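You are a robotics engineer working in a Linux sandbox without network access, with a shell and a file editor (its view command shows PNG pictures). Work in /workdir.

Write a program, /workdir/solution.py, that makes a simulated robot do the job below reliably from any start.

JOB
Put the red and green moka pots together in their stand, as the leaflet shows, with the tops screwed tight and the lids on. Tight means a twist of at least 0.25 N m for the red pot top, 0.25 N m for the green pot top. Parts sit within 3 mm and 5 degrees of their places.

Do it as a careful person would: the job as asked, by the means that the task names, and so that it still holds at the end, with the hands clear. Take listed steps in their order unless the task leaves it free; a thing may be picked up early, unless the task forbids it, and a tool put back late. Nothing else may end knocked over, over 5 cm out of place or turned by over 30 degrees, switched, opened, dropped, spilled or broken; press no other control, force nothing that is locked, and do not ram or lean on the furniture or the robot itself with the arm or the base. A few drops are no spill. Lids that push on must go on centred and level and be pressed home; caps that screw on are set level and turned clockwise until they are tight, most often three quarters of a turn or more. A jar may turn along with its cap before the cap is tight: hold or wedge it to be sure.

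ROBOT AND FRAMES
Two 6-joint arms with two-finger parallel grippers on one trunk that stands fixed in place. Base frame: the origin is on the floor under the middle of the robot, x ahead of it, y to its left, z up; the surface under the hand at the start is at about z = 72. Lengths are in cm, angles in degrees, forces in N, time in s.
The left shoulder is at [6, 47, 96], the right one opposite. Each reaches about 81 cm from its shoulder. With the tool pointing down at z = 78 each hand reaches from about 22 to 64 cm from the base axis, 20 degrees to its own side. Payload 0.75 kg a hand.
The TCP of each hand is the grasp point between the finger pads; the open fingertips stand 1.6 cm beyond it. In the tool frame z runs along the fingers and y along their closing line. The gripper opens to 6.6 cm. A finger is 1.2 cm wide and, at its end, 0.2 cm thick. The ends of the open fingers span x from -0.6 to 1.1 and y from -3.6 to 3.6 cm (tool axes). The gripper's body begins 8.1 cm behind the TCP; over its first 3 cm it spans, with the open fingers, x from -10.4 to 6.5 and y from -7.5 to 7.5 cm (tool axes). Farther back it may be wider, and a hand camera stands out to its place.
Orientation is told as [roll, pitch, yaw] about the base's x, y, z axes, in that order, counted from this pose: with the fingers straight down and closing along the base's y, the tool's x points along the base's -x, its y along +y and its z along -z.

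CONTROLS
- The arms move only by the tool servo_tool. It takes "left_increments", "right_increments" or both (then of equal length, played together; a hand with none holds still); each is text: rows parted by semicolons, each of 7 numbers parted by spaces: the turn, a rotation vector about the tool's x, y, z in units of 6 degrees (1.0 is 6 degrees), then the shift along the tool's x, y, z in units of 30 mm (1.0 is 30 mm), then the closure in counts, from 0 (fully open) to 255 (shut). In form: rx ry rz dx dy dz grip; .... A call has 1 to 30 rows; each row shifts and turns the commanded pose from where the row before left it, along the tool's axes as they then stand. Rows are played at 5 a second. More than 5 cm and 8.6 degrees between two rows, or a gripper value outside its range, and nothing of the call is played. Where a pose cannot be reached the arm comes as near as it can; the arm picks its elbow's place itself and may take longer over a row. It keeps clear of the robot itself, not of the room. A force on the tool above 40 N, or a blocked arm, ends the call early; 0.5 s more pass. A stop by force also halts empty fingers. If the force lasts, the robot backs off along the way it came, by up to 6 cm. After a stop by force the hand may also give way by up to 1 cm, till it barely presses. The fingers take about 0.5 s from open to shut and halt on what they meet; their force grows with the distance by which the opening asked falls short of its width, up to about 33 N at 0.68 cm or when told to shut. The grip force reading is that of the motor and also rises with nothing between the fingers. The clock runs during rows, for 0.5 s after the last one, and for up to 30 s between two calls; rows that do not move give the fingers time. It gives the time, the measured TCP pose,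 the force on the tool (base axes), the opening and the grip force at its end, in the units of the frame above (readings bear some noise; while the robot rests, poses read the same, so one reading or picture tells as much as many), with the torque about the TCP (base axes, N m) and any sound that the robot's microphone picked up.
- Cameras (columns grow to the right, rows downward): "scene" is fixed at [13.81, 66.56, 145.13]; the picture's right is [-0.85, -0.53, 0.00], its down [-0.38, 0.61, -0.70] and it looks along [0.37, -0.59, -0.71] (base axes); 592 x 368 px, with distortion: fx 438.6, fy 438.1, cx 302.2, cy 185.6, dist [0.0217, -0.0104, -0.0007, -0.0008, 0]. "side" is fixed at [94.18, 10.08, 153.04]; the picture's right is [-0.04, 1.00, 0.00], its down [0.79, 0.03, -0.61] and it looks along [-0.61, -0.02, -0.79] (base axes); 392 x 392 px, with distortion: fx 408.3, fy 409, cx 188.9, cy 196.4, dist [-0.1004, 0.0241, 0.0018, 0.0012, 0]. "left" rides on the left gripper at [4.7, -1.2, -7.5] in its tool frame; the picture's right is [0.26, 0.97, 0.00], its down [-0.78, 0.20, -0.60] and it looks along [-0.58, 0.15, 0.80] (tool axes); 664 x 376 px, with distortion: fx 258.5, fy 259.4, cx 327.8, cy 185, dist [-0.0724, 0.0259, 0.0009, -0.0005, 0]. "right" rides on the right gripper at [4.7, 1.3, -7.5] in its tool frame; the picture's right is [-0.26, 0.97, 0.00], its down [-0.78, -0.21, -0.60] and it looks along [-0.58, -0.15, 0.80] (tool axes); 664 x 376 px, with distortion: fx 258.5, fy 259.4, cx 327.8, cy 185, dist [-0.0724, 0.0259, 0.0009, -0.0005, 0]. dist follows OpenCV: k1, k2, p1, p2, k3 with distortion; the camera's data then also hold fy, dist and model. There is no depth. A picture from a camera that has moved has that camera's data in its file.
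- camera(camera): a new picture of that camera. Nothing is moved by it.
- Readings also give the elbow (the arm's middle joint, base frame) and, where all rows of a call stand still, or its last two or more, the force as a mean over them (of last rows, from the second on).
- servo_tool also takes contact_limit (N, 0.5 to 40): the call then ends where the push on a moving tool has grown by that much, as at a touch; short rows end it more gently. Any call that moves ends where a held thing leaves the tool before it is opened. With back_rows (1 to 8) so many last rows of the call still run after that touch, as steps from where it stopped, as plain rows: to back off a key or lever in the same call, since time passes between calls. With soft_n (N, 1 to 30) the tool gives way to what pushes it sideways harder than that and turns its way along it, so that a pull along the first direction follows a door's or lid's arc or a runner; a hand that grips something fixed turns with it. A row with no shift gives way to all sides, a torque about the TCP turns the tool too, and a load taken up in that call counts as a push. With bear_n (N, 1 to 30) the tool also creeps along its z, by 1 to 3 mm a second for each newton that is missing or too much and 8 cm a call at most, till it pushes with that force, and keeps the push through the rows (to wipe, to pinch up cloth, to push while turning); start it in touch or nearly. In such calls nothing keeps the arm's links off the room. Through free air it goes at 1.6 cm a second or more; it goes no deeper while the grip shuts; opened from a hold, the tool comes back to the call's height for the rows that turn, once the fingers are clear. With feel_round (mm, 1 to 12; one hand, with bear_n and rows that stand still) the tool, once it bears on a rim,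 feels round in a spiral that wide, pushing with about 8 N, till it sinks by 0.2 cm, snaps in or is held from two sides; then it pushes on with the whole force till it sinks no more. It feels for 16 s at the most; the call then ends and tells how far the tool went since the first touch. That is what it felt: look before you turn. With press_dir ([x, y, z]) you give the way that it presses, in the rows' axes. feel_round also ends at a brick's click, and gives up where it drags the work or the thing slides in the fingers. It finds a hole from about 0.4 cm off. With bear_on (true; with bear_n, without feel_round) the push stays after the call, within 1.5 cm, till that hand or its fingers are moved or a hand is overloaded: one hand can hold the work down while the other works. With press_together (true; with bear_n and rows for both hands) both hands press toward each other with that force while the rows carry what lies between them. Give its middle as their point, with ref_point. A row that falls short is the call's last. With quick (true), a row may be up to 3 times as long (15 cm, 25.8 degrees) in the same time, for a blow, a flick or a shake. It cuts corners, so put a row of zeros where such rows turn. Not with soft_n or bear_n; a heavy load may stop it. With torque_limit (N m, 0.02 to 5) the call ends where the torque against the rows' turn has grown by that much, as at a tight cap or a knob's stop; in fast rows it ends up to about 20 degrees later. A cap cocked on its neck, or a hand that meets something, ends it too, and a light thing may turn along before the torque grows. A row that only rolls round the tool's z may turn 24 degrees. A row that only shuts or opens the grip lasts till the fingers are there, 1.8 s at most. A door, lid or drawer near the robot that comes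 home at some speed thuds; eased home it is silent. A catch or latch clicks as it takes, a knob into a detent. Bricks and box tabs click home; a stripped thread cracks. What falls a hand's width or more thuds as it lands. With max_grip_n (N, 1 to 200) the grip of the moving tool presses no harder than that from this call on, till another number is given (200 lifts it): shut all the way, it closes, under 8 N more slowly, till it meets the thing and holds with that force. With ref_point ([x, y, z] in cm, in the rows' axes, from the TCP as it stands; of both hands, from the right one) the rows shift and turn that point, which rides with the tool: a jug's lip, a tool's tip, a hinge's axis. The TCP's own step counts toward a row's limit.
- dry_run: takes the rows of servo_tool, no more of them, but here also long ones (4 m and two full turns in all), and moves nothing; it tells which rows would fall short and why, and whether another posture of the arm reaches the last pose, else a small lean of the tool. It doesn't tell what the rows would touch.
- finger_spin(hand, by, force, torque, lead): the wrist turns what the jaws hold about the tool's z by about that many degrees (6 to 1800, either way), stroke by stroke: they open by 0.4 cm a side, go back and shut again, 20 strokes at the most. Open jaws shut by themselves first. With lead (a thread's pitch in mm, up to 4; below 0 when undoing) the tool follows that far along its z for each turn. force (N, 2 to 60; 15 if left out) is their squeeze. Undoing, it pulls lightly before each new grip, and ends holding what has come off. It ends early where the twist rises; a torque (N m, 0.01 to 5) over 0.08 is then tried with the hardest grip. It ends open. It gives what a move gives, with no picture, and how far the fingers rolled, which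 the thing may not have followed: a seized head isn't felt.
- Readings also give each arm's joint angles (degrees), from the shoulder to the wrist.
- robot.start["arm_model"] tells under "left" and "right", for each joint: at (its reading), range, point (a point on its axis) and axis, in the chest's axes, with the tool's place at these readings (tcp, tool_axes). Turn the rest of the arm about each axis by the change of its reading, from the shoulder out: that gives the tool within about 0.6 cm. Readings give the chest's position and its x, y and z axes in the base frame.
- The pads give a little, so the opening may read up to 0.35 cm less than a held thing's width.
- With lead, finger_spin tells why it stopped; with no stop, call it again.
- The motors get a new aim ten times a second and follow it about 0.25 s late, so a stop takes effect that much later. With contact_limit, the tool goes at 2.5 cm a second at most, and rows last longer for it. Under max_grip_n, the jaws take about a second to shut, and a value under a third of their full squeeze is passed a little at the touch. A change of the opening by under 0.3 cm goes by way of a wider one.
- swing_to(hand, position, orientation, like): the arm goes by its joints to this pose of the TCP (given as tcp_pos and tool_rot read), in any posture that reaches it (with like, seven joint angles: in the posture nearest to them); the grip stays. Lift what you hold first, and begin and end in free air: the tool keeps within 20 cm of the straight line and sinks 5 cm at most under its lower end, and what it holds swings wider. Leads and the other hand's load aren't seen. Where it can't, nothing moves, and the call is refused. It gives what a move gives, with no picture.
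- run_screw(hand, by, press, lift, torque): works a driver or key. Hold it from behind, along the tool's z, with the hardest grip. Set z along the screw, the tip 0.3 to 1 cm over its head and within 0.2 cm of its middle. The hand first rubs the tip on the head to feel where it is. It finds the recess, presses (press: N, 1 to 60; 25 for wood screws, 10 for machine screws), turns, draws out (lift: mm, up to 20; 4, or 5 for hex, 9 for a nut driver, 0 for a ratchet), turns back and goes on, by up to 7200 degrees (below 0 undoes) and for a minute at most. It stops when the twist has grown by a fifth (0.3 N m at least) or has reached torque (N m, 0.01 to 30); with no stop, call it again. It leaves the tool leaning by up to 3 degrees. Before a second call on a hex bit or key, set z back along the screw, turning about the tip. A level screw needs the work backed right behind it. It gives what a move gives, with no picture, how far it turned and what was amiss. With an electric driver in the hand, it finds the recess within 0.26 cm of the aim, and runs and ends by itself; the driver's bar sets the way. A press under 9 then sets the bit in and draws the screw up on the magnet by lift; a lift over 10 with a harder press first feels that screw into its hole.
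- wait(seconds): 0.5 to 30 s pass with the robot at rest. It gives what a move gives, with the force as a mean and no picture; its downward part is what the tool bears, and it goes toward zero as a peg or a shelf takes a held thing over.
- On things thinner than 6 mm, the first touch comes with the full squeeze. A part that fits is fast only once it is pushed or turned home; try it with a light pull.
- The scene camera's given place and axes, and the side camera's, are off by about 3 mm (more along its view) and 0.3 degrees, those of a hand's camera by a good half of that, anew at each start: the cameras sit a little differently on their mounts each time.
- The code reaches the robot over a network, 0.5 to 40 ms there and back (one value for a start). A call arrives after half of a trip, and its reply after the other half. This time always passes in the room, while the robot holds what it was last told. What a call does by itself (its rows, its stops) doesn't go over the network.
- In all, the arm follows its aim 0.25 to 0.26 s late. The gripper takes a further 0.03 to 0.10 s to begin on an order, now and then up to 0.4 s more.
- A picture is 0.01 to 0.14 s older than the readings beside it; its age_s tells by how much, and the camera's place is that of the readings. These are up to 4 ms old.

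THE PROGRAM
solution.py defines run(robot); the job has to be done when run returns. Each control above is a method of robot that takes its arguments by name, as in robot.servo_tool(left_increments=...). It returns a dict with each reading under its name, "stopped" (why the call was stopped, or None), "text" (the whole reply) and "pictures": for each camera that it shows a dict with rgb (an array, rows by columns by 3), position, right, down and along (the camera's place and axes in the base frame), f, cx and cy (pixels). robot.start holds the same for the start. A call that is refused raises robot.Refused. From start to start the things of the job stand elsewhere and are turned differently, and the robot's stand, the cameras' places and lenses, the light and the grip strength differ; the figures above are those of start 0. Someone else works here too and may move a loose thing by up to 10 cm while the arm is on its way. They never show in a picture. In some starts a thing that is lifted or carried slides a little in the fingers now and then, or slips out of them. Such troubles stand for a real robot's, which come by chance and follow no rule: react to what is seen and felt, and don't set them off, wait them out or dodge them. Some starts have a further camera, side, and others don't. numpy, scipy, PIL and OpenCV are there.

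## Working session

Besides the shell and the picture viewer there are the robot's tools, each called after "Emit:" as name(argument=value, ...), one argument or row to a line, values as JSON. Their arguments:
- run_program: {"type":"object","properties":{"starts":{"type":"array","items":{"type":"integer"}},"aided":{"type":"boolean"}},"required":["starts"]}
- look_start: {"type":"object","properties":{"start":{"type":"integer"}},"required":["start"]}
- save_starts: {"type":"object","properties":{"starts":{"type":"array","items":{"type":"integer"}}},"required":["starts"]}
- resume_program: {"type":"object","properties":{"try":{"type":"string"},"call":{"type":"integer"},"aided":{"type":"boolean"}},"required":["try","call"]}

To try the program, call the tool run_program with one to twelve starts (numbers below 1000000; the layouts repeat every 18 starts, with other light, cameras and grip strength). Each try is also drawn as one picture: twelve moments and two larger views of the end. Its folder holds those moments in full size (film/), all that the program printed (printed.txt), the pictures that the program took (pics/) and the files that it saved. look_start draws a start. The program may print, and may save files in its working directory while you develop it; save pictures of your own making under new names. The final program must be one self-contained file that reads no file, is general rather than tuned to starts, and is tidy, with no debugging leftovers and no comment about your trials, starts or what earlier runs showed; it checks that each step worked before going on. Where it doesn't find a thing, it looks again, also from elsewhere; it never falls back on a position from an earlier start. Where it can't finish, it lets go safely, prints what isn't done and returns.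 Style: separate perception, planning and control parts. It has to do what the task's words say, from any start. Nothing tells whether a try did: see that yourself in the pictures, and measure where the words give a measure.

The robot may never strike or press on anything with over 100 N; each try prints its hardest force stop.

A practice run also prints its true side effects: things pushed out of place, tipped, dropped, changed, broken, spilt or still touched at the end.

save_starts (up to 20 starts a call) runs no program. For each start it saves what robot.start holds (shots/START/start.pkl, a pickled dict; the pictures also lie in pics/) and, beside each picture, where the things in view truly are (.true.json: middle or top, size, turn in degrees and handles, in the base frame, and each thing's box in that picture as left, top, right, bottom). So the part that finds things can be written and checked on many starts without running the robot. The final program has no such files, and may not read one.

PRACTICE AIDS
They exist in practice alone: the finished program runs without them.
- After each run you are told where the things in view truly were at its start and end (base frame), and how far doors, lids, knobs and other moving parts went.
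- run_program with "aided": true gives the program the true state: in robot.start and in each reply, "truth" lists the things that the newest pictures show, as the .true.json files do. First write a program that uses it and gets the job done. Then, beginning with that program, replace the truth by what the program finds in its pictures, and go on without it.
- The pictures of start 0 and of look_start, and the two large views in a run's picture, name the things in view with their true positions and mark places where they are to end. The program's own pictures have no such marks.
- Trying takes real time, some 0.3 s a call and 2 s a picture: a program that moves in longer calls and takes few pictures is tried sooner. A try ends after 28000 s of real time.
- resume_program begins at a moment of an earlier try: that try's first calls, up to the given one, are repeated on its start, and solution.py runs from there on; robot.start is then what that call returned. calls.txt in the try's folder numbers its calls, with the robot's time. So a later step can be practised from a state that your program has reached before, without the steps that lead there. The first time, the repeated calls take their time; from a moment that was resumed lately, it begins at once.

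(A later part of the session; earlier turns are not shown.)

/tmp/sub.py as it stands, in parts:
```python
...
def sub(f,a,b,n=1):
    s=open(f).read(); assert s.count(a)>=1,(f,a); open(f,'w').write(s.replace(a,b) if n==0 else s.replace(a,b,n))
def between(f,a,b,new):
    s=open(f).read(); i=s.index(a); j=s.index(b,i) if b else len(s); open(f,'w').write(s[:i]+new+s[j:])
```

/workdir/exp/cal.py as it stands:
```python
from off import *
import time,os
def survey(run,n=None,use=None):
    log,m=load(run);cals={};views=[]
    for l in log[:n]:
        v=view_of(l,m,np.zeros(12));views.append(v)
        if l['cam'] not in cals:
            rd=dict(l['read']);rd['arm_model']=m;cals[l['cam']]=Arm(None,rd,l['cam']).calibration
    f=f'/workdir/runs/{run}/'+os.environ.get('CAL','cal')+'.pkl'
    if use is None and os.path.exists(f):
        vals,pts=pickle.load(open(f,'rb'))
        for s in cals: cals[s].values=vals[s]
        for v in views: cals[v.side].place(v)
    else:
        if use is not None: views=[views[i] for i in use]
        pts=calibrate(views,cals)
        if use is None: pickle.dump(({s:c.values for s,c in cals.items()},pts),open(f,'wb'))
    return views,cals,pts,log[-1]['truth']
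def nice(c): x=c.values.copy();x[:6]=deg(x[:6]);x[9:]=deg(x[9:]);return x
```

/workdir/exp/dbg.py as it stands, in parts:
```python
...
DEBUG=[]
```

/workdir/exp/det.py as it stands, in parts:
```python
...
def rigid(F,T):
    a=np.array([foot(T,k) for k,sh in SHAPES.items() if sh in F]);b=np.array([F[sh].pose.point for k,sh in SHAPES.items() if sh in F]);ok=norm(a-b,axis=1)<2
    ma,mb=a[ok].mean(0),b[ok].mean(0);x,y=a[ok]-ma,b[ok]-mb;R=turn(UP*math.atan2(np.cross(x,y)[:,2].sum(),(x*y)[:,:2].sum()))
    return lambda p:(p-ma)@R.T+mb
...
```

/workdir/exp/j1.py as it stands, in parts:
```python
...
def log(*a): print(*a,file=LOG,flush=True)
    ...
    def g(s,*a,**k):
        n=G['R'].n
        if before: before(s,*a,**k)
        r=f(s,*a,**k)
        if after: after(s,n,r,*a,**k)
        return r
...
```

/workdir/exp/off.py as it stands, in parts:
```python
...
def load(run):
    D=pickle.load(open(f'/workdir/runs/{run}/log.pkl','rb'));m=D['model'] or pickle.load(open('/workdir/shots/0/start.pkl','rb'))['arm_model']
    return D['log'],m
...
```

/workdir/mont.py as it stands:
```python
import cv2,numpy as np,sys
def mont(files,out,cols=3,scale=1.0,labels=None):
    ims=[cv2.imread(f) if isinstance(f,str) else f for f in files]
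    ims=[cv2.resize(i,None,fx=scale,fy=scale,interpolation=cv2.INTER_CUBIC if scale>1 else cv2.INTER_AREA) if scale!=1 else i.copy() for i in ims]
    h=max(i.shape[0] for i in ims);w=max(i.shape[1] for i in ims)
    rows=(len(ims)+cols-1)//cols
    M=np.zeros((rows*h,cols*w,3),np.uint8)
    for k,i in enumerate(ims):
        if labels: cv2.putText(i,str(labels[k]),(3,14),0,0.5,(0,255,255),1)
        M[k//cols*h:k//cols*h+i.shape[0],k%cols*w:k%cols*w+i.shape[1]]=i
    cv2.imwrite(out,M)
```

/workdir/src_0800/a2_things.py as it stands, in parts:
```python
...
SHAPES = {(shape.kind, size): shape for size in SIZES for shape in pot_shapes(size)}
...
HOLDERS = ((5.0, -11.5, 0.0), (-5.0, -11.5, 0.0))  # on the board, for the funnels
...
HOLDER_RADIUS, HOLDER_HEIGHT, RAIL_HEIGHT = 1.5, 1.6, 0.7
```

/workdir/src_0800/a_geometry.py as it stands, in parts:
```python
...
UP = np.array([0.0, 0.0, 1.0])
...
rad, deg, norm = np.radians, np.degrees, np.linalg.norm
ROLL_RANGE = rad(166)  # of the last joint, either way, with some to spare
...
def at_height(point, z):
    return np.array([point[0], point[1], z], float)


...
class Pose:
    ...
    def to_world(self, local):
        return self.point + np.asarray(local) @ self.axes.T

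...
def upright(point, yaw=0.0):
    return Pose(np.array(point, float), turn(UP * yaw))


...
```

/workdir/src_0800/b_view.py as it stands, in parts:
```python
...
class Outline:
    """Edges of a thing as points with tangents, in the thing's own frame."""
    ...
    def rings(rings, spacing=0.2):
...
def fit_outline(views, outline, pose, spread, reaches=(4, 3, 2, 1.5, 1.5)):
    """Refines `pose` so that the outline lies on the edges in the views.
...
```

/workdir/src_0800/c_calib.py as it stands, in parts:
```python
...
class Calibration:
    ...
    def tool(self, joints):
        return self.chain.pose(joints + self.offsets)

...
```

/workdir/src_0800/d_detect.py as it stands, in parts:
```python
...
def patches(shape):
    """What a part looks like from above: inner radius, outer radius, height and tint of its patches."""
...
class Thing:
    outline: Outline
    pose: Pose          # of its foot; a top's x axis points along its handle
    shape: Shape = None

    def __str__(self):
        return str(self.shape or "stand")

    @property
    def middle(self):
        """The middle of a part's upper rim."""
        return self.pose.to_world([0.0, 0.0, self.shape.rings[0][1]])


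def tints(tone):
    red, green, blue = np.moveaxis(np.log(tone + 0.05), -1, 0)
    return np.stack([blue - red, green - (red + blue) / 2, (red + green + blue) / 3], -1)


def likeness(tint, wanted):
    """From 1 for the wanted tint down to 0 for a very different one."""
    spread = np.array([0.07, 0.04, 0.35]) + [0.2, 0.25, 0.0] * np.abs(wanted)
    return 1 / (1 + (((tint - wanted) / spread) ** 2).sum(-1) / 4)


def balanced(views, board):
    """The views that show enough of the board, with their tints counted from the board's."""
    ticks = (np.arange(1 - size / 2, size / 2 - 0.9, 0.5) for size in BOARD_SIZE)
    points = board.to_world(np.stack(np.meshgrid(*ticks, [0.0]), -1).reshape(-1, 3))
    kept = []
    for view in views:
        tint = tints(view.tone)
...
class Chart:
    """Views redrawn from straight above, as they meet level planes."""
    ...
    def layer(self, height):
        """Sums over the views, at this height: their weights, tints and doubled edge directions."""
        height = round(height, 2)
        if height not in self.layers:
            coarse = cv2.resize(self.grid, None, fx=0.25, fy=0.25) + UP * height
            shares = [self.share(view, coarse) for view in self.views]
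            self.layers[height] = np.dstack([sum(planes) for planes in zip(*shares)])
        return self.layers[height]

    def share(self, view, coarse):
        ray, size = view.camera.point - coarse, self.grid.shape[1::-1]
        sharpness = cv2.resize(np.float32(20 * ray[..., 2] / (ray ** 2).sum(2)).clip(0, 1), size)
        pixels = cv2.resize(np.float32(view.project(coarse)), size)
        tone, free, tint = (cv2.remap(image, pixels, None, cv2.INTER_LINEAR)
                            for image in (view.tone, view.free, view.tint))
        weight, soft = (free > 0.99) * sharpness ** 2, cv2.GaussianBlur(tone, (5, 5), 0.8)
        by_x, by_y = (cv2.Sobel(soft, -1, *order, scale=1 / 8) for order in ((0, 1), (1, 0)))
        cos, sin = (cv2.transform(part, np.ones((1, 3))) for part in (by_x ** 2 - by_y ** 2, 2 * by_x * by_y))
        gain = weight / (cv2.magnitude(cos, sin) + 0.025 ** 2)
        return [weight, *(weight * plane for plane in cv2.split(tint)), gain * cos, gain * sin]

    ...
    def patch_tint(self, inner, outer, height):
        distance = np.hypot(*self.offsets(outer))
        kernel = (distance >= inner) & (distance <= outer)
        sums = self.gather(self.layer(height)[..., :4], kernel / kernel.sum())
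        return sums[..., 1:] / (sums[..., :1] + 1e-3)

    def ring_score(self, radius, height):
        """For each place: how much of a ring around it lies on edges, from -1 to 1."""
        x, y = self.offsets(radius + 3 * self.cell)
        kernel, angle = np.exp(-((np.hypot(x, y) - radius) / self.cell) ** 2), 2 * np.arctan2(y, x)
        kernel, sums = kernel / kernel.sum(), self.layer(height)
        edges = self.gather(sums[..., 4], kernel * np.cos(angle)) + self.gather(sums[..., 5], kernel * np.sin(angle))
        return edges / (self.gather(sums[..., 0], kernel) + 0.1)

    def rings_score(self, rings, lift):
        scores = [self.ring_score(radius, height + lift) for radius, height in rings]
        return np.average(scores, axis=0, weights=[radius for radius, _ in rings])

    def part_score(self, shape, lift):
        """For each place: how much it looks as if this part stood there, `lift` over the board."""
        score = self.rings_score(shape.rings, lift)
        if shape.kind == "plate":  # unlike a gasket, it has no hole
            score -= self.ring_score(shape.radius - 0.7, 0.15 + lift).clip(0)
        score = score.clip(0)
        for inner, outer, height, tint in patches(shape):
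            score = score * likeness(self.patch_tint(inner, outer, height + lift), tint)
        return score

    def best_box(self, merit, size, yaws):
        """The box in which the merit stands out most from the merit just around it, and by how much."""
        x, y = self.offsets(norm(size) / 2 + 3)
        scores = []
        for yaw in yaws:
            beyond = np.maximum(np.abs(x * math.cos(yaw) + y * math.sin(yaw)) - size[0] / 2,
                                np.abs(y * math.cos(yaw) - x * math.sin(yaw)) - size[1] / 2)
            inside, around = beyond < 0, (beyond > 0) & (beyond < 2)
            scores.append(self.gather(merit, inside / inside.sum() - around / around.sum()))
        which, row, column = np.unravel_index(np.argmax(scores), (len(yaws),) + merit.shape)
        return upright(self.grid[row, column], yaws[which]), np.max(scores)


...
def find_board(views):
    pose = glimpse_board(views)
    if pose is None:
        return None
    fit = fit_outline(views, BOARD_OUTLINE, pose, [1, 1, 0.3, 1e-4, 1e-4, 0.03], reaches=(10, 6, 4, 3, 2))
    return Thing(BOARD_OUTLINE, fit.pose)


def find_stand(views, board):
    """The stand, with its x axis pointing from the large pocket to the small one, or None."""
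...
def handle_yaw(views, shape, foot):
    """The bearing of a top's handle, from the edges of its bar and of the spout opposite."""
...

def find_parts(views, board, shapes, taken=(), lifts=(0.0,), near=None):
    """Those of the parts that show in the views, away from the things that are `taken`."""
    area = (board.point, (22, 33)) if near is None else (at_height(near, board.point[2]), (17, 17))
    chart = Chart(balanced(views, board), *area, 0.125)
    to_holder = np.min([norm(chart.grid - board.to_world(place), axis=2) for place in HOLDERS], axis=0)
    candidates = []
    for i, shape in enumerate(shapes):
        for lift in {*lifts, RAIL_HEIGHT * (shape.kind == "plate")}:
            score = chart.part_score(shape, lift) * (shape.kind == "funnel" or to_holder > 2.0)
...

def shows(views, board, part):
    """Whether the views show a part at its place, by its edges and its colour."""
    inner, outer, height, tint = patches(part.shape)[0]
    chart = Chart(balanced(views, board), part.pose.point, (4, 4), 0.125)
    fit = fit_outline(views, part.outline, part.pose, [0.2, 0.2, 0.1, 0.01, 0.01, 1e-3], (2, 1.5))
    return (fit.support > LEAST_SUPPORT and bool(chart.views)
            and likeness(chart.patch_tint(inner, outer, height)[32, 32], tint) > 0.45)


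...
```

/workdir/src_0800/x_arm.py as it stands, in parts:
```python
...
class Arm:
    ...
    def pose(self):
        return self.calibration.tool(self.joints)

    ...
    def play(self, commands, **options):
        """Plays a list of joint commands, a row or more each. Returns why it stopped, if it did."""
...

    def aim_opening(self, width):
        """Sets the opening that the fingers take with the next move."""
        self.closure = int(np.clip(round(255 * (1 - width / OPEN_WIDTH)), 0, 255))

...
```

```bash
cd /workdir; python3 - <<'E'
import sys
sys.path.insert(0,'exp')
from sub import *
f='src/x_arm.py'
between(f,'    @property\n    def roll_room','    def aim_opening','''    @property
    def roll_angle(self):
        """How far the hand is rolled counter-clockwise from the middle of its range."""
        return self.chain.roll(self.pose)

    @property
    def roll_room(self):
        """How far the hand can still roll clockwise."""
        return self.roll_angle + ROLL_RANGE

    def roll(self, angle, rest=0, **options):
        """Rolls the hand clockwise, if the angle is above zero."""
        if angle <= 0:
            return None
        clockwise = np.r_[np.zeros(5), np.sign(self.chain.axes[-1] @ self.chain.tool.axes[:, 2])]
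        steps = np.linspace(0, angle, math.ceil(angle / rad(7.9)) + 1)[1:]
        commands = [self.command + clockwise * step for step in steps]
        return self.play(commands + commands[-1:] * rest, **options)

    def rest(self, rows):
        return self.play([self.command] * rows)

''')
f='src/d_detect.py'
sub(f,'''            shares = [self.share(view, coarse) for view in self.views]
            self.layers[height] = np.dstack([sum(planes) for planes in zip(*shares)])
''','''            empty = np.zeros(self.grid.shape[:2] + (6,), np.float32)
            self.layers[height] = sum((self.share(view, coarse) for view in self.views), empty)
''')
sub(f,"        return [weight, *(weight * plane for plane in cv2.split(tint)), gain * cos, gain * sin]",
"        return cv2.merge([weight, *(weight * plane for plane in cv2.split(tint)), gain * cos, gain * sin])")
between(f,'    def part_score(','    def best_box','''    def part_scores(self, shape, lift):
        """For each place: how well the edges and the colours fit this part, standing `lift` over the board."""
        edges = self.rings_score(shape.rings, lift)
        if shape.kind == "plate":  # unlike a gasket, it has no hole
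            edges -= self.ring_score(shape.radius - 0.7, 0.15 + lift).clip(0)
        return edges, np.prod([likeness(self.patch_tint(inner, outer, height + lift), tint)
                               for inner, outer, height, tint in patches(shape)], axis=0)

''')
between(f,'def find_parts(','def shows(','''def part_candidates(chart, board, shape, lifts):
    """Places where a part may stand: for each its merit, how well the colours fit, and the part's foot."""
    to_holder = np.min([norm(chart.grid - board.to_world(place), axis=2) for place in HOLDERS], axis=0)
    for lift in {*lifts, RAIL_HEIGHT * (shape.kind == "plate")}:
        edges, colours = chart.part_scores(shape, lift)
        merit = edges * colours * (shape.kind == "funnel" or to_holder > 2.0)
        peaks = (edges == ndimage.maximum_filter(edges, 9)) & (merit > 0.2)
        yield from zip(merit[peaks], colours[peaks], chart.grid[peaks] + UP * lift)


def find_parts(views, board, shapes, taken=(), lifts=(0.0,), near=None):
    """Those of the parts that show in the views, away from the things that are `taken`."""
    area = (board.point, (22, 33)) if near is None else (at_height(near, board.point[2]), (17, 17))
    chart = Chart(balanced(views, board), *area, 0.125)
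    if not chart.views:
        return {}
    candidates = [(merit, colours, foot, i) for i, shape in enumerate(shapes)
                  for merit, colours, foot in part_candidates(chart, board, shape, lifts)
                  if all(norm((foot - other.pose.point)[:2]) > other.shape.radius for other in taken)]
    sites, feet, scores = [], {}, np.zeros((len(shapes), len(candidates)))
    tries = collections.Counter()
    for _, colours, foot, i in sorted(candidates, key=lambda candidate: -candidate[0]):
        site = next((j for j, other in enumerate(sites) if norm((foot - other)[:2]) < 3.3), len(sites))
        if site == len(sites):
            sites.append(foot)
        tries[i, site] += 1
        if tries[i, site] <= len(lifts):
            fit = fit_outline(chart.views, Outline.rings(shapes[i].rings), upright(foot),
                              [0.3, 0.3, 0.02, 1e-4, 1e-4, 1e-4], reaches=(3, 2, 1.5))
            if fit.support > 0.36 and fit.support * colours > max(scores[i, site], 0.2):
                scores[i, site], feet[i, site] = fit.support * colours, fit.pose.point
    DEBUG.append((sites, feet, scores, len(tries)))
    found = {}
    for i, site in zip(*linear_sum_assignment(scores, maximize=True)):
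        if (i, site) in feet:
            shape, foot = shapes[i], feet[i, site]
            yaw = handle_yaw(chart.views, shape, foot) if shape.kind == "top" else 0.0
            found[shape] = Thing(Outline.rings(shape.rings), upright(foot, yaw), shape)
    return found


''')
E
cd exp; cat > det2.py <<'E'
from cal import *
import off,resource
from det import rigid
for run in sys.argv[1:]:
    views,cals,info,T=survey(run,22);t=time.time();off.DEBUG.clear()
    L=pickle.load(open(f'/workdir/runs/{run}/log.pkl','rb'))['log'];T=L[min(21,len(L)-1)]['truth']
    B=find_board(views);S=find_stand(views,B.pose);t1=time.time()
    B.pose.point[2]=S.pose.point[2]
    F=find_parts(views,B.pose,list(SHAPES.values()));t2=time.time();g=rigid(F,T)
    sites,feet,scores,n=off.DEBUG[0];N=list(SHAPES.values());P={sh:g(foot(T,k)) for k,sh in SHAPES.items()};sc=[];mg=[];fl=[]
    for i,(sh,p) in enumerate(P.items()):
        own=max([scores[k] for k,f in feet.items() if k[0]==i and norm(f-p)<.5]+[0]);sc.append(own)
        mg.append(own-max([scores[k] for k,f in feet.items() if k[0]!=i and norm((f-p)[:2])<2]+[0]))
        fl.append(max([scores[k] for k,f in feet.items() if k[0]==i and min(norm((f-q)[:2])-s.radius for s,q in P.items())>0]+[0]))
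        if sh not in F or norm(F[sh].pose.point-p)>.4: print('   BAD',sh,sh in F and F[sh].pose.point-p)
    i,j,k=np.argmin(sc),np.argmin(mg),np.argmax(fl)
    print(run,'%.0f+%.0fs %d fits %dMB'%(t1-t,t2-t1,n,resource.getrusage(0).ru_maxrss/1e3),'low %s %.2f margin %s %.2f false %s %.2f'%(N[i],sc[i],N[j],mg[j],N[k],fl[k]),flush=True)
E
(python3 det2.py 028_start7{2,3,4,5,6} 019_start{9,10,11,12,13} > /tmp/a.txt 2>&1 &  python3 det2.py 028_start{77,78,79,81,82,83} 019_start{14,15,16,17,21} > /tmp/b.txt 2>&1; wait); cat /tmp/a.txt /tmp/b.txt
```

```text
028_start72 3+18s 46 fits 443MB low small boiler 0.53 margin small boiler 0.18 false large boiler 0.00
028_start73 3+16s 31 fits 514MB low small boiler 0.47 margin large plate 0.40 false large plate 0.26
028_start74 3+15s 36 fits 514MB low large boiler 0.64 margin large gasket 0.30 false large boiler 0.00
028_start75 3+15s 39 fits 542MB low large lid 0.53 margin large boiler 0.36 false large boiler 0.00
028_start76 2+15s 38 fits 545MB low small boiler 0.31 margin large gasket 0.12 false large boiler 0.00
019_start9 3+14s 34 fits 545MB low small boiler 0.38 margin small boiler 0.05 false large boiler 0.00
019_start10 2+17s 40 fits 545MB low small boiler 0.41 margin small boiler 0.11 false large boiler 0.00
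019_start11 3+13s 31 fits 545MB low small boiler 0.55 margin large gasket 0.31 false large boiler 0.00
019_start12 2+17s 34 fits 545MB low small gasket 0.50 margin small gasket 0.15 false large boiler 0.00
019_start13 2+16s 30 fits 545MB low large boiler 0.45 margin large boiler 0.12 false large boiler 0.00
028_start77 3+18s 33 fits 437MB low large boiler 0.39 margin large boiler 0.16 false large boiler 0.00
028_start78 3+17s 36 fits 515MB low small top 0.60 margin large gasket 0.45 false large boiler 0.00
028_start79 3+16s 34 fits 561MB low small boiler 0.51 margin large gasket 0.26 false large boiler 0.00
028_start81 3+15s 33 fits 563MB low large boiler 0.42 margin large boiler 0.15 false large boiler 0.00
028_start82 3+16s 35 fits 563MB low small boiler 0.46 margin large boiler 0.23 false large boiler 0.00
028_start83 3+13s 31 fits 563MB low small boiler 0.48 margin large gasket 0.28 false large boiler 0.00
019_start14 3+18s 32 fits 563MB low large boiler 0.62 margin large gasket 0.52 false large boiler 0.00
019_start15 2+14s 32 fits 563MB low large boiler 0.40 margin large boiler 0.40 false small plate 0.27
019_start16 3+17s 36 fits 563MB low large boiler 0.59 margin small gasket 0.36 false small plate 0.34
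019_start17 3+15s 33 fits 563MB low large top 0.54 margin large boiler 0.33 false large boiler 0.00
019_start21 3+12s 28 fits 563MB low large boiler 0.64 margin large gasket 0.42 false large boiler 0.00
```

```bash
cd /workdir/exp; cat > det3.py <<'E'
from cal import *
import off
from det import rigid
for run in sys.argv[1:]:
    views,cals,info,T=survey(run,22);off.DEBUG.clear()
    L=pickle.load(open(f'/workdir/runs/{run}/log.pkl','rb'))['log'];T=L[min(21,len(L)-1)]['truth']
    B=find_board(views);S=find_stand(views,B.pose);B.pose.point[2]=S.pose.point[2]
    F=find_parts(views,B.pose,list(SHAPES.values()));g=rigid(F,T)
    sites,feet,scores,n=off.DEBUG[0];N=list(SHAPES.values());P={sh:g(foot(T,k)) for k,sh in SHAPES.items()}
    for sh,p in P.items():
        if sh.kind in('boiler','gasket'):
            fit=fit_outline(views,Outline.rings(sh.rings),F[sh].pose,[0.3,0.3,0.02,1e-4,1e-4,1e-4],reaches=(3,2,1.5))
            print(run,sh,'sup %.2f'%fit.support,[(str(N[k[0]]),round(float(scores[k]),2)) for k,f in feet.items() if norm((f-p)[:2])<2])
E
(python3 det3.py 019_start9 019_start10 > /tmp/a.txt 2>&1 &  python3 det3.py 028_start76 019_start13 > /tmp/b.txt 2>&1; wait); cat /tmp/a.txt /tmp/b.txt; for d in ../runs/02[4-8]*; do echo -n "$(basename $d | cut -c10-):$(grep -o 'w [0-9.]* [0-9.]*' $d/trace.txt 2>/dev/null| awk '{if($3>m)m=$3}END{print m}') "; done
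```

```text
019_start9 large boiler sup 0.45 [('large boiler', 0.44)]
019_start9 large gasket sup 0.62 [('large gasket', 0.49), ('small gasket', 0.32), ('small plate', 0.26)]
019_start9 small boiler sup 0.56 [('small boiler', 0.38), ('large plate', 0.33)]
019_start9 small gasket sup 0.69 [('small gasket', 0.53)]
019_start10 large boiler sup 0.50 [('large boiler', 0.46)]
019_start10 large gasket sup 0.79 [('large gasket', 0.75), ('small gasket', 0.32), ('small lid', 0.29), ('small plate', 0.27), ('large plate', 0.28)]
019_start10 small boiler sup 0.55 [('small boiler', 0.41), ('large plate', 0.29)]
019_start10 small gasket sup 0.72 [('small gasket', 0.58)]
028_start76 large boiler sup 0.61 [('large boiler', 0.53), ('small plate', 0.4)]
028_start76 large gasket sup 0.88 [('small gasket', 0.36), ('large gasket', 0.48), ('small plate', 0.28), ('small lid', 0.28)]
028_start76 small boiler sup 0.42 [('small boiler', 0.31)]
028_start76 small gasket sup 0.86 [('large gasket', 0.31), ('small gasket', 0.51)]
019_start13 large boiler sup 0.50 [('large boiler', 0.45), ('small boiler', 0.33)]
019_start13 large gasket sup 0.84 [('large gasket', 0.69), ('small gasket', 0.3), ('small lid', 0.28), ('small plate', 0.27)]
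019_start13 small boiler sup 0.57 [('small boiler', 0.55)]
019_start13 small gasket sup 0.78 [('small gasket', 0.69)]
36:25.2 38:20.8 39:33.6 52:33.6 36:25.1 38:34.2 39:34.2 52:33.9 36:24.4 38:33.5 39:33.6 40:33.7 41:33.6 52:33.3 54:33.9 55:33.5 56:26.4 57:30.3 58:22.6 59:33.5 60:33.5 61:33.5 62:20.7 72:31.8 73:33.5 74:21.7 75:33.5 76:19.1 77:21.8 78:32.8 79:33.4 80:0.2 81:33.7 82:33.9 83:33.9 
```

```bash
cd /workdir && cat build.sh && wc -l src/*.py && cat src/y_job.py
```

```text
#!/bin/bash
cd /workdir
CORE=$(ls src/*.py | sort -V | tr '\n' ' ')
case "$1" in
 core) cat $(cat src/ORDER) exp/dbg.py "${@:2}" > solution.py;;
 final) cat $(cat src/ORDER) > solution.py;;
esac
python3 -c "import ast;ast.parse(open('solution.py').read())"
   63 src/a2_things.py
  178 src/a_geometry.py
  215 src/b_view.py
  171 src/c_calib.py
  264 src/d_detect.py
  400 src/p_plan.py
  245 src/x_arm.py
  441 src/y_job.py
 1977 total
# ======================================================================================
# Control: the job
# ======================================================================================

MOST_STEPS, MOST_SETBACKS, MOST_STROKES = 90, 6, 9  # in the whole job, in one step and on one top
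DROP_HEIGHT = 0.8  # a funnel is let go this far over its seat, where the fingers still clear the boiler
RUNNING_STROKES = 3  # more than the whole thread takes
RUNNING_PRESS, TIGHTENING_PRESS = 11.0, 20.0  # N on a top; they keep the boiler from turning along
WEDGES = {0: 8.0, 7: 4.0, 11: 3.0}  # at these steps of the tightening, N more against the pocket's wall
SEATED_TWIST, TIGHT_TWIST, MOST_TWIST = 0.12, 0.42, 0.62  # N m, with the wrist's friction in the last two


class Setback(Exception):
    """A step didn't work. `lost` is the thing that has to be looked for, if there is one."""

    def __init__(self, text, lost=None):
        super().__init__(text)
        self.lost = lost


class Impasse(Exception):
    """The job can't be finished."""


class Job:
    def __init__(self, robot):
        self.readings = dict(robot.start)
        self.arms = {side: Arm(robot, self.readings, side) for side in ("left", "right")}
        self.arm = self.arms["right"]  # the one that is out over the board
        self.bench = self.planner = self.hold = self.stand_home = None
        self.drags, self.tight, self.aimed, self.inspected = 0, set(), set(), False

    # ---------------------------------------------------------------------------- moving

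    def hand_and_load(self):
        """Points round the hand and what it holds, in the tool frame, and the things that it holds."""
        points = hand_points(self.arm.opening)
        if self.hold is None:
            return points, []
        return np.vstack([points, self.hold.grasp.to_world(hull_points(self.hold.part.shape))]), [self.hold.part]

    def check_move(self, stopped):
        hold, opening = self.hold, self.arm.opening
        if hold and abs(opening - hold.opening) > 0.45:
            hold.part.pose, hold.opening = self.arm.pose @ hold.grasp, opening
            if opening < 0.15:
                self.hold = None
                self.arm.aim_opening(1.5)
            raise Setback(f"the {hold.part} slipped in the fingers", hold.part)
        if stopped:
            raise Setback(f"the {self.arm.side} arm was stopped: {stopped}")

    def travel(self, goal):
        arm = self.arm
        if self.planner is None:
            poses = arm.chain.line(arm.pose, goal, 4.0)
        else:
            poses = self.planner.route(arm.side, arm.pose, goal, *self.hand_and_load())
        self.check_move(arm.follow(poses, rest=1))

    def park(self):
        self.travel(parking_pose(self.arm.chain))

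    def use(self, side):
        if side != self.arm.side:
            self.park()
            self.arm = self.arms[side]
        return self.arm

    def look_from(self, pose):
        if self.planner is not None:
            pose = self.arm.chain.drawn_in(self.planner.raised(pose, *self.hand_and_load()), 1.0)
        self.travel(pose)
        return self.arm.look()

    def look_past_load(self, pose=None):
        view = self.arm.look() if pose is None else self.look_from(pose)
        if self.hold:
            view.hide((view.tool @ self.hold.grasp).to_world(hull_points(self.hold.part.shape)))
        return view

    # --------------------------------------------------------------------------- finding

    def look_over_board(self, middle):
        sides = [self.arm.side] + [side for side in self.arms if side != self.arm.side and not self.hold]
        return [self.look_past_load(pose) for side in sides for pose in survey_poses(self.use(side).chain, middle)]

    def first_survey(self):
        """Calibrates the arms and finds the board, the stand and the parts."""
        glimpse = glimpse_board([self.arms[name].view(picture) if name in self.arms else View(picture)
                                 for name, picture in self.readings["pictures"].items()])
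        middle = np.array([45.0, 0.0, BOARD_HEIGHT]) if glimpse is None else glimpse.point
        calibrations = {side: arm.calibration for side, arm in self.arms.items()}
        self.use("left")
        views = []
        for shift in SURVEY_SHIFTS:
            views += self.look_over_board(middle + shift)
            information = calibrate(views, calibrations)
            board = find_board(views)
            stand = board and find_stand(views, board.pose)
            if stand is None:
                continue
            board.pose.point[2], middle = stand.pose.point[2], board.pose.point
            parts = find_parts(views, board.pose, list(SHAPES.values()))
            if len(parts) == len(SHAPES):
                refine(views, calibrations, information, [stand, *parts.values()])
                board.pose.point[2] = stand.pose.point[2]
                self.bench, self.stand_home = Bench(board, stand, parts), stand.pose.point
                self.planner = Planner({side: arm.chain for side, arm in self.arms.items()}, self.bench)
                return
        raise Impasse("not all the things were found")

    def locate(self, thing, views, near=None):
        """Updates the place of a thing from the views. Tells whether it showed in them."""
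        bench, board = self.bench, self.bench.board.pose
        if thing is bench.stand:
            uppermost = [bench.base(size) for size in SIZES]
            found = find_loaded_stand(views, board, thing.pose, uppermost) if bench.placed else find_stand(views, board)
            if found:
                bench.move_stand(upright(at_height(found.pose.point, bench.floor), found.pose.yaw))
            return found is not None
        others = [part for part in bench.parts.values() if part is not thing]
        found = find_parts(views, board, [thing.shape], others, RESTING_HEIGHTS, near).get(thing.shape)
        seated = replace(thing, pose=upright(bench.seat(thing.shape), thing.pose.yaw))
        if not found and norm((thing.pose.point - seated.pose.point)[:2]) < 3.0 and shows(views, board, seated):
            found = seated
        if found:
            thing.pose = found.pose
        return found is not None

    def search(self, thing):
        """Looks for a thing that isn't where it was: nearby first, then all over the board."""
        point = at_height(thing.pose.point, self.bench.floor)
        poses = search_poses(self.arm.chain, point, self.look_past_load())
        if self.locate(thing, [self.look_past_load(pose) for pose in poses], point):
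            return
        for shift in SURVEY_SHIFTS[:2]:
            if self.locate(thing, self.look_over_board(self.bench.board.pose.point + shift)):
                return
        raise Impasse(f"the {thing} can't be found")

    def measure_stand(self, view):
        """Updates the stand's place. Tells whether it showed there, or None if it is hardly in view."""
        stand = self.bench.stand
        for shape in self.bench.placed:
            view.hide(self.bench.parts[shape].pose.to_world(hull_points(shape)))
        if view.sees(stand.pose.to_world(stand.outline.points)).mean() < 0.12:
            return None
        pose = measure(view, stand)
        if pose is not None:
            stand.pose = upright(at_height(pose.point, self.bench.floor), pose.yaw)
        return pose is not None

    def check_stand(self, view):
        if self.measure_stand(view) is False:
            raise Setback("the stand isn't where it was", self.bench.stand)

    def measure_base(self, view, size):
        """Updates the place of the thing that the next part of a pot goes onto. Tells whether it showed."""
        base = self.bench.base(size)
        if base is self.bench.stand:
            return bool(self.measure_stand(view))
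        pose = measure(view, base)
        if pose is not None:
            self.bench.align_stack(size, replace(base, pose=pose).middle)
        return pose is not None

    def measure_hold(self, view):
        """Updates how the part sits in the hand, and leaves it out of the view. Tells whether it showed."""
        part = self.hold.part
        part.pose = view.tool @ self.hold.grasp
        pose = measure(view, part, span=0.6, rise=0.3, tilt=0.03)
        if pose is not None:
            part.pose, self.hold.grasp = pose, view.tool.inverse @ pose
        view.hide(part.pose.to_world(hull_points(part.shape)))
        return pose is not None

    # ------------------------------------------------------------------ picking and placing

    def close_on(self, goal, depth, width, squeeze, thing):
        """Lowers the open fingers `depth` deep beside a thing, to `goal`, and grips it."""
        arm = self.arm
        room = np.clip((arm.opening - width) / 4, 0.1, 0.2)
        self.check_move(arm.move(goal.shifted(UP * (depth + 0.9)), 0.7, fine=True))
        arm.settle(goal, FINGERTIP, within=0.7 * room)
        if arm.sink(goal, FINGERTIP, within=room, step=0.4) > 0.35:
            arm.rise(depth)
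            raise Setback(f"the fingers met something on their way to the {thing}")
        arm.set_opening(0.0, squeeze)
        if abs(arm.opening - width) > 0.45:
            self.open_and_rise(depth)
            raise Setback(f"the fingers missed the {thing}", thing)

    def open_and_rise(self, depth):
        self.hold = None
        self.arm.relax()
        self.arm.set_opening(open_width(self.arm.opening + 0.1))
        self.arm.rise(depth + 0.3, FINGERTIP)

    def pick(self, part):
        """Takes a part, unless it turns out to sit in its place."""
        shape, move = part.shape, self.planner.move(part)
        if move is None:
            raise Impasse(f"no hand can bring the {part} to its place")
        arm = self.use(move.side)
        arm.aim_opening(open_width(shape.held_width))
        self.travel(hand_pose(shape, part.pose.point + UP * look_height(shape), move.pick_yaw, move.lean))
        pose = measure(arm.look(), part, tilt=0.02)
        if pose is None:
            raise Setback(f"the {part} isn't where it was", part)
        part.pose = pose
        if self.bench.settle(part):
            return
        foot = pose.to_world([0, 0, shape.held_height]) - UP * shape.held_height
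        self.close_on(hand_pose(shape, foot, move.pick_yaw, move.lean), shape.overlap, shape.held_width,
                      shape.squeeze, part)
        self.hold = Hold(part, move, arm.pose.inverse @ pose, arm.opening, arm.look())
        self.measure_hold(self.hold.view)
        self.check_move(arm.rise(HOLDER_HEIGHT + 0.2 if shape.kind == "funnel" else 0.7, self.hold.grasp.point))

    def put(self):
        yaw = self.planner.seating_yaw(self.hold)
        if yaw is None:
            self.put_aside()
        else:
            self.put_in_place(yaw)

    def lower(self, foot, yaw, entry, depth):
        """Lowers the held part toward `foot` and `depth` beyond. Returns how high over it it ends."""
        hold, shape = self.hold, self.hold.part.shape
        goal = hold.hand_pose(foot, yaw)
        fitting = hold.grasp.to_world([0, 0, shape.height if shape.kind == "funnel" else 0.0])
        self.travel(goal.shifted(UP * (entry + 1.1)))
        self.arm.settle(goal, fitting)
        gap = self.arm.sink(goal.shifted(-UP * depth), fitting) - depth
        self.check_move(None)
        hold.part.pose = self.arm.pose @ hold.grasp
        return gap

    def let_go(self):
        """Lets go of the held part and measures where it then lies."""
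        part, arm = self.hold.part, self.arm
        self.open_and_rise(part.shape.overlap)
        self.check_move(arm.move(arm.pose.shifted(UP * 2.5), 1.0, fine=True, rest=1))
        pose = measure(arm.look(), part, rise=0.3, tilt=0.05)
        if pose is None:
            raise Setback(f"the {part} didn't stay where it was put", part)
        part.pose = pose

    def put_aside(self):
        """Sets the held part down on a free spot of the board."""
        hold = self.hold
        place = self.planner.resting_place(hold)
        if place is None:
            raise Impasse(f"there is no room to set the {hold.part} down")
        spot, yaw = place
        slide = hold.part.shape.overlap + 0.5  # the most that the part can have slid down
        held = self.measure_hold(self.look_from(hold.hand_pose(spot + UP * (slide + 2.0), yaw)))
        self.lower(spot, yaw, 0.3 if held else slide, 0.6)
        self.let_go()

    def line_up(self, yaw):
        """Measures the held part and the thing that it goes onto, in one picture."""
        hold, bench = self.hold, self.bench
        shape, base = hold.part.shape, bench.base(hold.part.shape.size)
        points, load = self.hand_and_load()
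        above = self.planner.raised(hold.hand_pose(bench.seat(shape), yaw), points, load)
        for pose in self.planner.peek_poses(self.arm.side, above, points, hold.view, base, load):
            self.travel(pose)
            view = self.arm.look()
            held = self.measure_hold(view)
            if held and self.measure_base(view, shape.size):
                return
        if held:
            raise Setback(f"the {base} isn't where it was", bench.stand)
        raise Setback(f"the {hold.part} isn't in the hand as it was", hold.part)

    def put_in_place(self, yaw):
        hold, arm, bench = self.hold, self.arm, self.bench
        part, shape = hold.part, hold.part.shape
        self.line_up(yaw)
        drop = DROP_HEIGHT * (shape.kind == "funnel")
        gap = self.lower(bench.seat(shape) + UP * drop, yaw, shape.entry - drop, 0.0 if drop else 0.6)
        if gap > 0.15 + shape.entry / 2:
            arm.rise(shape.entry, hold.grasp.point)
            raise Setback(f"the {part} didn't go in")
        if drop or gap < -0.45:  # no touch has told that the pot is under it
            self.check_stand(self.look_past_load())
        part.pose = Pose(at_height(part.pose.point, bench.seat(shape)[2]), part.pose.axes)
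        if shape.kind == "lid":
            arm.press(8.0)
        self.let_go()
        if not bench.settle(part):
            raise Setback(f"the {part} doesn't sit right")

    def drag_stand(self, shift):
        """Slides the stand by a pinch on the wall of an empty pocket."""
        stand, grip = self.bench.stand, self.planner.stand_grip(shift)
        if grip is None:
            self.drags += 1
            return
        side, goal, width = grip
        local = stand.pose.inverse @ goal
        arm = self.use(side)
        arm.aim_opening(open_width(width))
        self.check_stand(self.look_from(goal.shifted(UP * 7.0)))
        self.close_on(stand.pose @ local, 0.7, width, 20, stand)
        self.drags += 1
        start = arm.pose
        for share in (0.5, 1.0):
            if arm.move(start.shifted(shift * share), 0.5, fine=True):
                break
        self.bench.move_stand(stand.pose.shifted(at_height(arm.pose.point - start.point, 0.0)))
        self.open_and_rise(0.7)
        self.check_stand(self.look_from(arm.pose.shifted(UP * 6.0)))

    # -------------------------------------------------------------------------- screwing

    def look_at_top(self, top):
        """Measures where a top sits on its boiler, and where its handle points."""
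        shape, arm = top.shape, self.use(self.planner.screwing_side(top.pose.point)[0])
        arm.aim_opening(OPEN_WIDTH)
        view = self.look_from(self.planner.screwing_grip(arm.side, top).shifted(UP * shape.height))
        pose = measure(view, top, rise=0.3, tilt=0.02)
        if pose is None:
            raise Setback(f"the {top} isn't where it was", top)
        middle = replace(top, pose=pose).middle
        top.pose = upright(at_height(middle, pose.point[2]), handle_yaw([view], shape, middle - UP * shape.height))
        self.bench.align_stack(shape.size, middle)

    def run_down(self):
        """Turns the gripped top as far as the wrist allows. Tells whether it began to resist."""
        self.arm.press(RUNNING_PRESS)
        return bool(self.arm.roll(self.arm.roll_room, torque_limit=SEATED_TWIST))

    def tighten(self):
        """Turns the gripped top on, with its boiler wedged in the pocket. Tells whether it came tight."""
        arm, twists = self.arm, []
        arm.press(TIGHTENING_PRESS)
        sideways = level(arm.chain.heading(arm.pose.point) + np.pi / 2)
        for step in range(min(16, int(arm.roll_room / rad(7)))):
            if step in WEDGES and arm.bear(WEDGES[step] * sideways, below=7.0):
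                return False
            if not arm.still_presses() or arm.roll(rad(7), rest=3) or not arm.still_presses():
                return False
            twists.append(arm.twist)
            if sum(twists[-3:]) > 3 * TIGHT_TWIST or min(twists[-2:]) > MOST_TWIST:
                return True
        return False

    def screw(self, top):
        """Screws a top tight, stroke by stroke, and then turns the pot so that its handle points the right way."""
        shape, depth = top.shape, top.shape.height - COLLAR_HEIGHT
        for stroke in range(MOST_STROKES):
            self.look_at_top(top)
            if shape in self.tight and not self.planner.handle_turn(top):
                self.aimed.add(shape)
                return
            arm = self.arm
            self.close_on(self.planner.screwing_grip(arm.side, top), depth - 0.4, shape.held_width - 0.25, 200, top)
            grasp = arm.pose.inverse @ top.pose
            if shape not in self.tight and (stroke >= RUNNING_STROKES or self.run_down()):
                if arm.roll_room > rad(70) and self.tighten():
                    self.tight.add(shape)
            if shape in self.tight:
                arm.relax()
                arm.roll(min(self.planner.handle_turn(replace(top, pose=arm.pose @ grasp)), arm.roll_room))
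            top.pose = upright(top.pose.point, (arm.pose @ grasp).yaw)
            self.open_and_rise(depth)
        raise Impasse(f"the {top} doesn't come tight")

    # ----------------------------------------------------------------------- the whole job

    def step(self):
        """Does the next thing that has to be done. Returns False when nothing is left."""
        bench = self.bench
        tops = [bench.parts[shape] for shape in bench.placed - self.aimed if shape.kind == "top"]
        if self.hold:
            self.put()
        elif tops:
            self.screw(tops[0])
        elif not bench.placed and self.drags < 2 and (shift := self.planner.stand_shift(self.stand_home)).any():
            self.drag_stand(shift)
        elif bench.loose():
            self.pick(bench.loose()[0])
        elif not self.inspected:
            self.inspected = True
            for size in SIZES:
                bench.doubt(size)
        else:
            return False
        return True

    def recover(self, setback, count):
        """Gets ready to try again after the `count`th setback in a step."""
        if self.hold and setback.lost is self.hold.part:
            self.put_aside()
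        elif setback.lost:
            self.search(self.bench.stand if setback.lost.shape in self.bench.placed else setback.lost)
        if self.hold and count % 2 == 0:
            self.bench.doubt(self.hold.part.shape.size)

    def work(self):
        self.first_survey()
        counts, pending = collections.Counter(), None
        for _ in range(MOST_STEPS):
            try:
                if pending:
                    self.recover(*pending)
                    pending = None
                if not self.step():
                    return
            except Setback as setback:
                print(f"Setback: {setback}")
                progress = len(self.bench.placed) + len(self.aimed)
                counts[progress] += 1
                pending = setback, counts[progress]
                if counts[progress] > MOST_SETBACKS:
                    raise Impasse(str(setback)) from setback
        raise Impasse("the job makes no progress")

    def free_hand(self):
        if self.hold:
            self.put_aside()

    def left_undone(self):
        """What isn't done yet, in words."""
        placed = self.bench.placed if self.bench else set()
        return ([f"the {shape} isn't in its place" for shape in SHAPES.values() if shape not in placed]
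                + [f"the {shape} isn't tight" for shape in placed - self.tight if shape.kind == "top"])


def run(robot):
    job = Job(robot)
    for task in (job.work, job.free_hand, job.park):
        try:
            task()
        except (Impasse, Setback, robot.Refused) as error:
            print(f"Stopped: {error}")
    undone = job.left_undone()
    print("Not done: " + "; ".join(undone) if undone else "Both pots are put together.")
```

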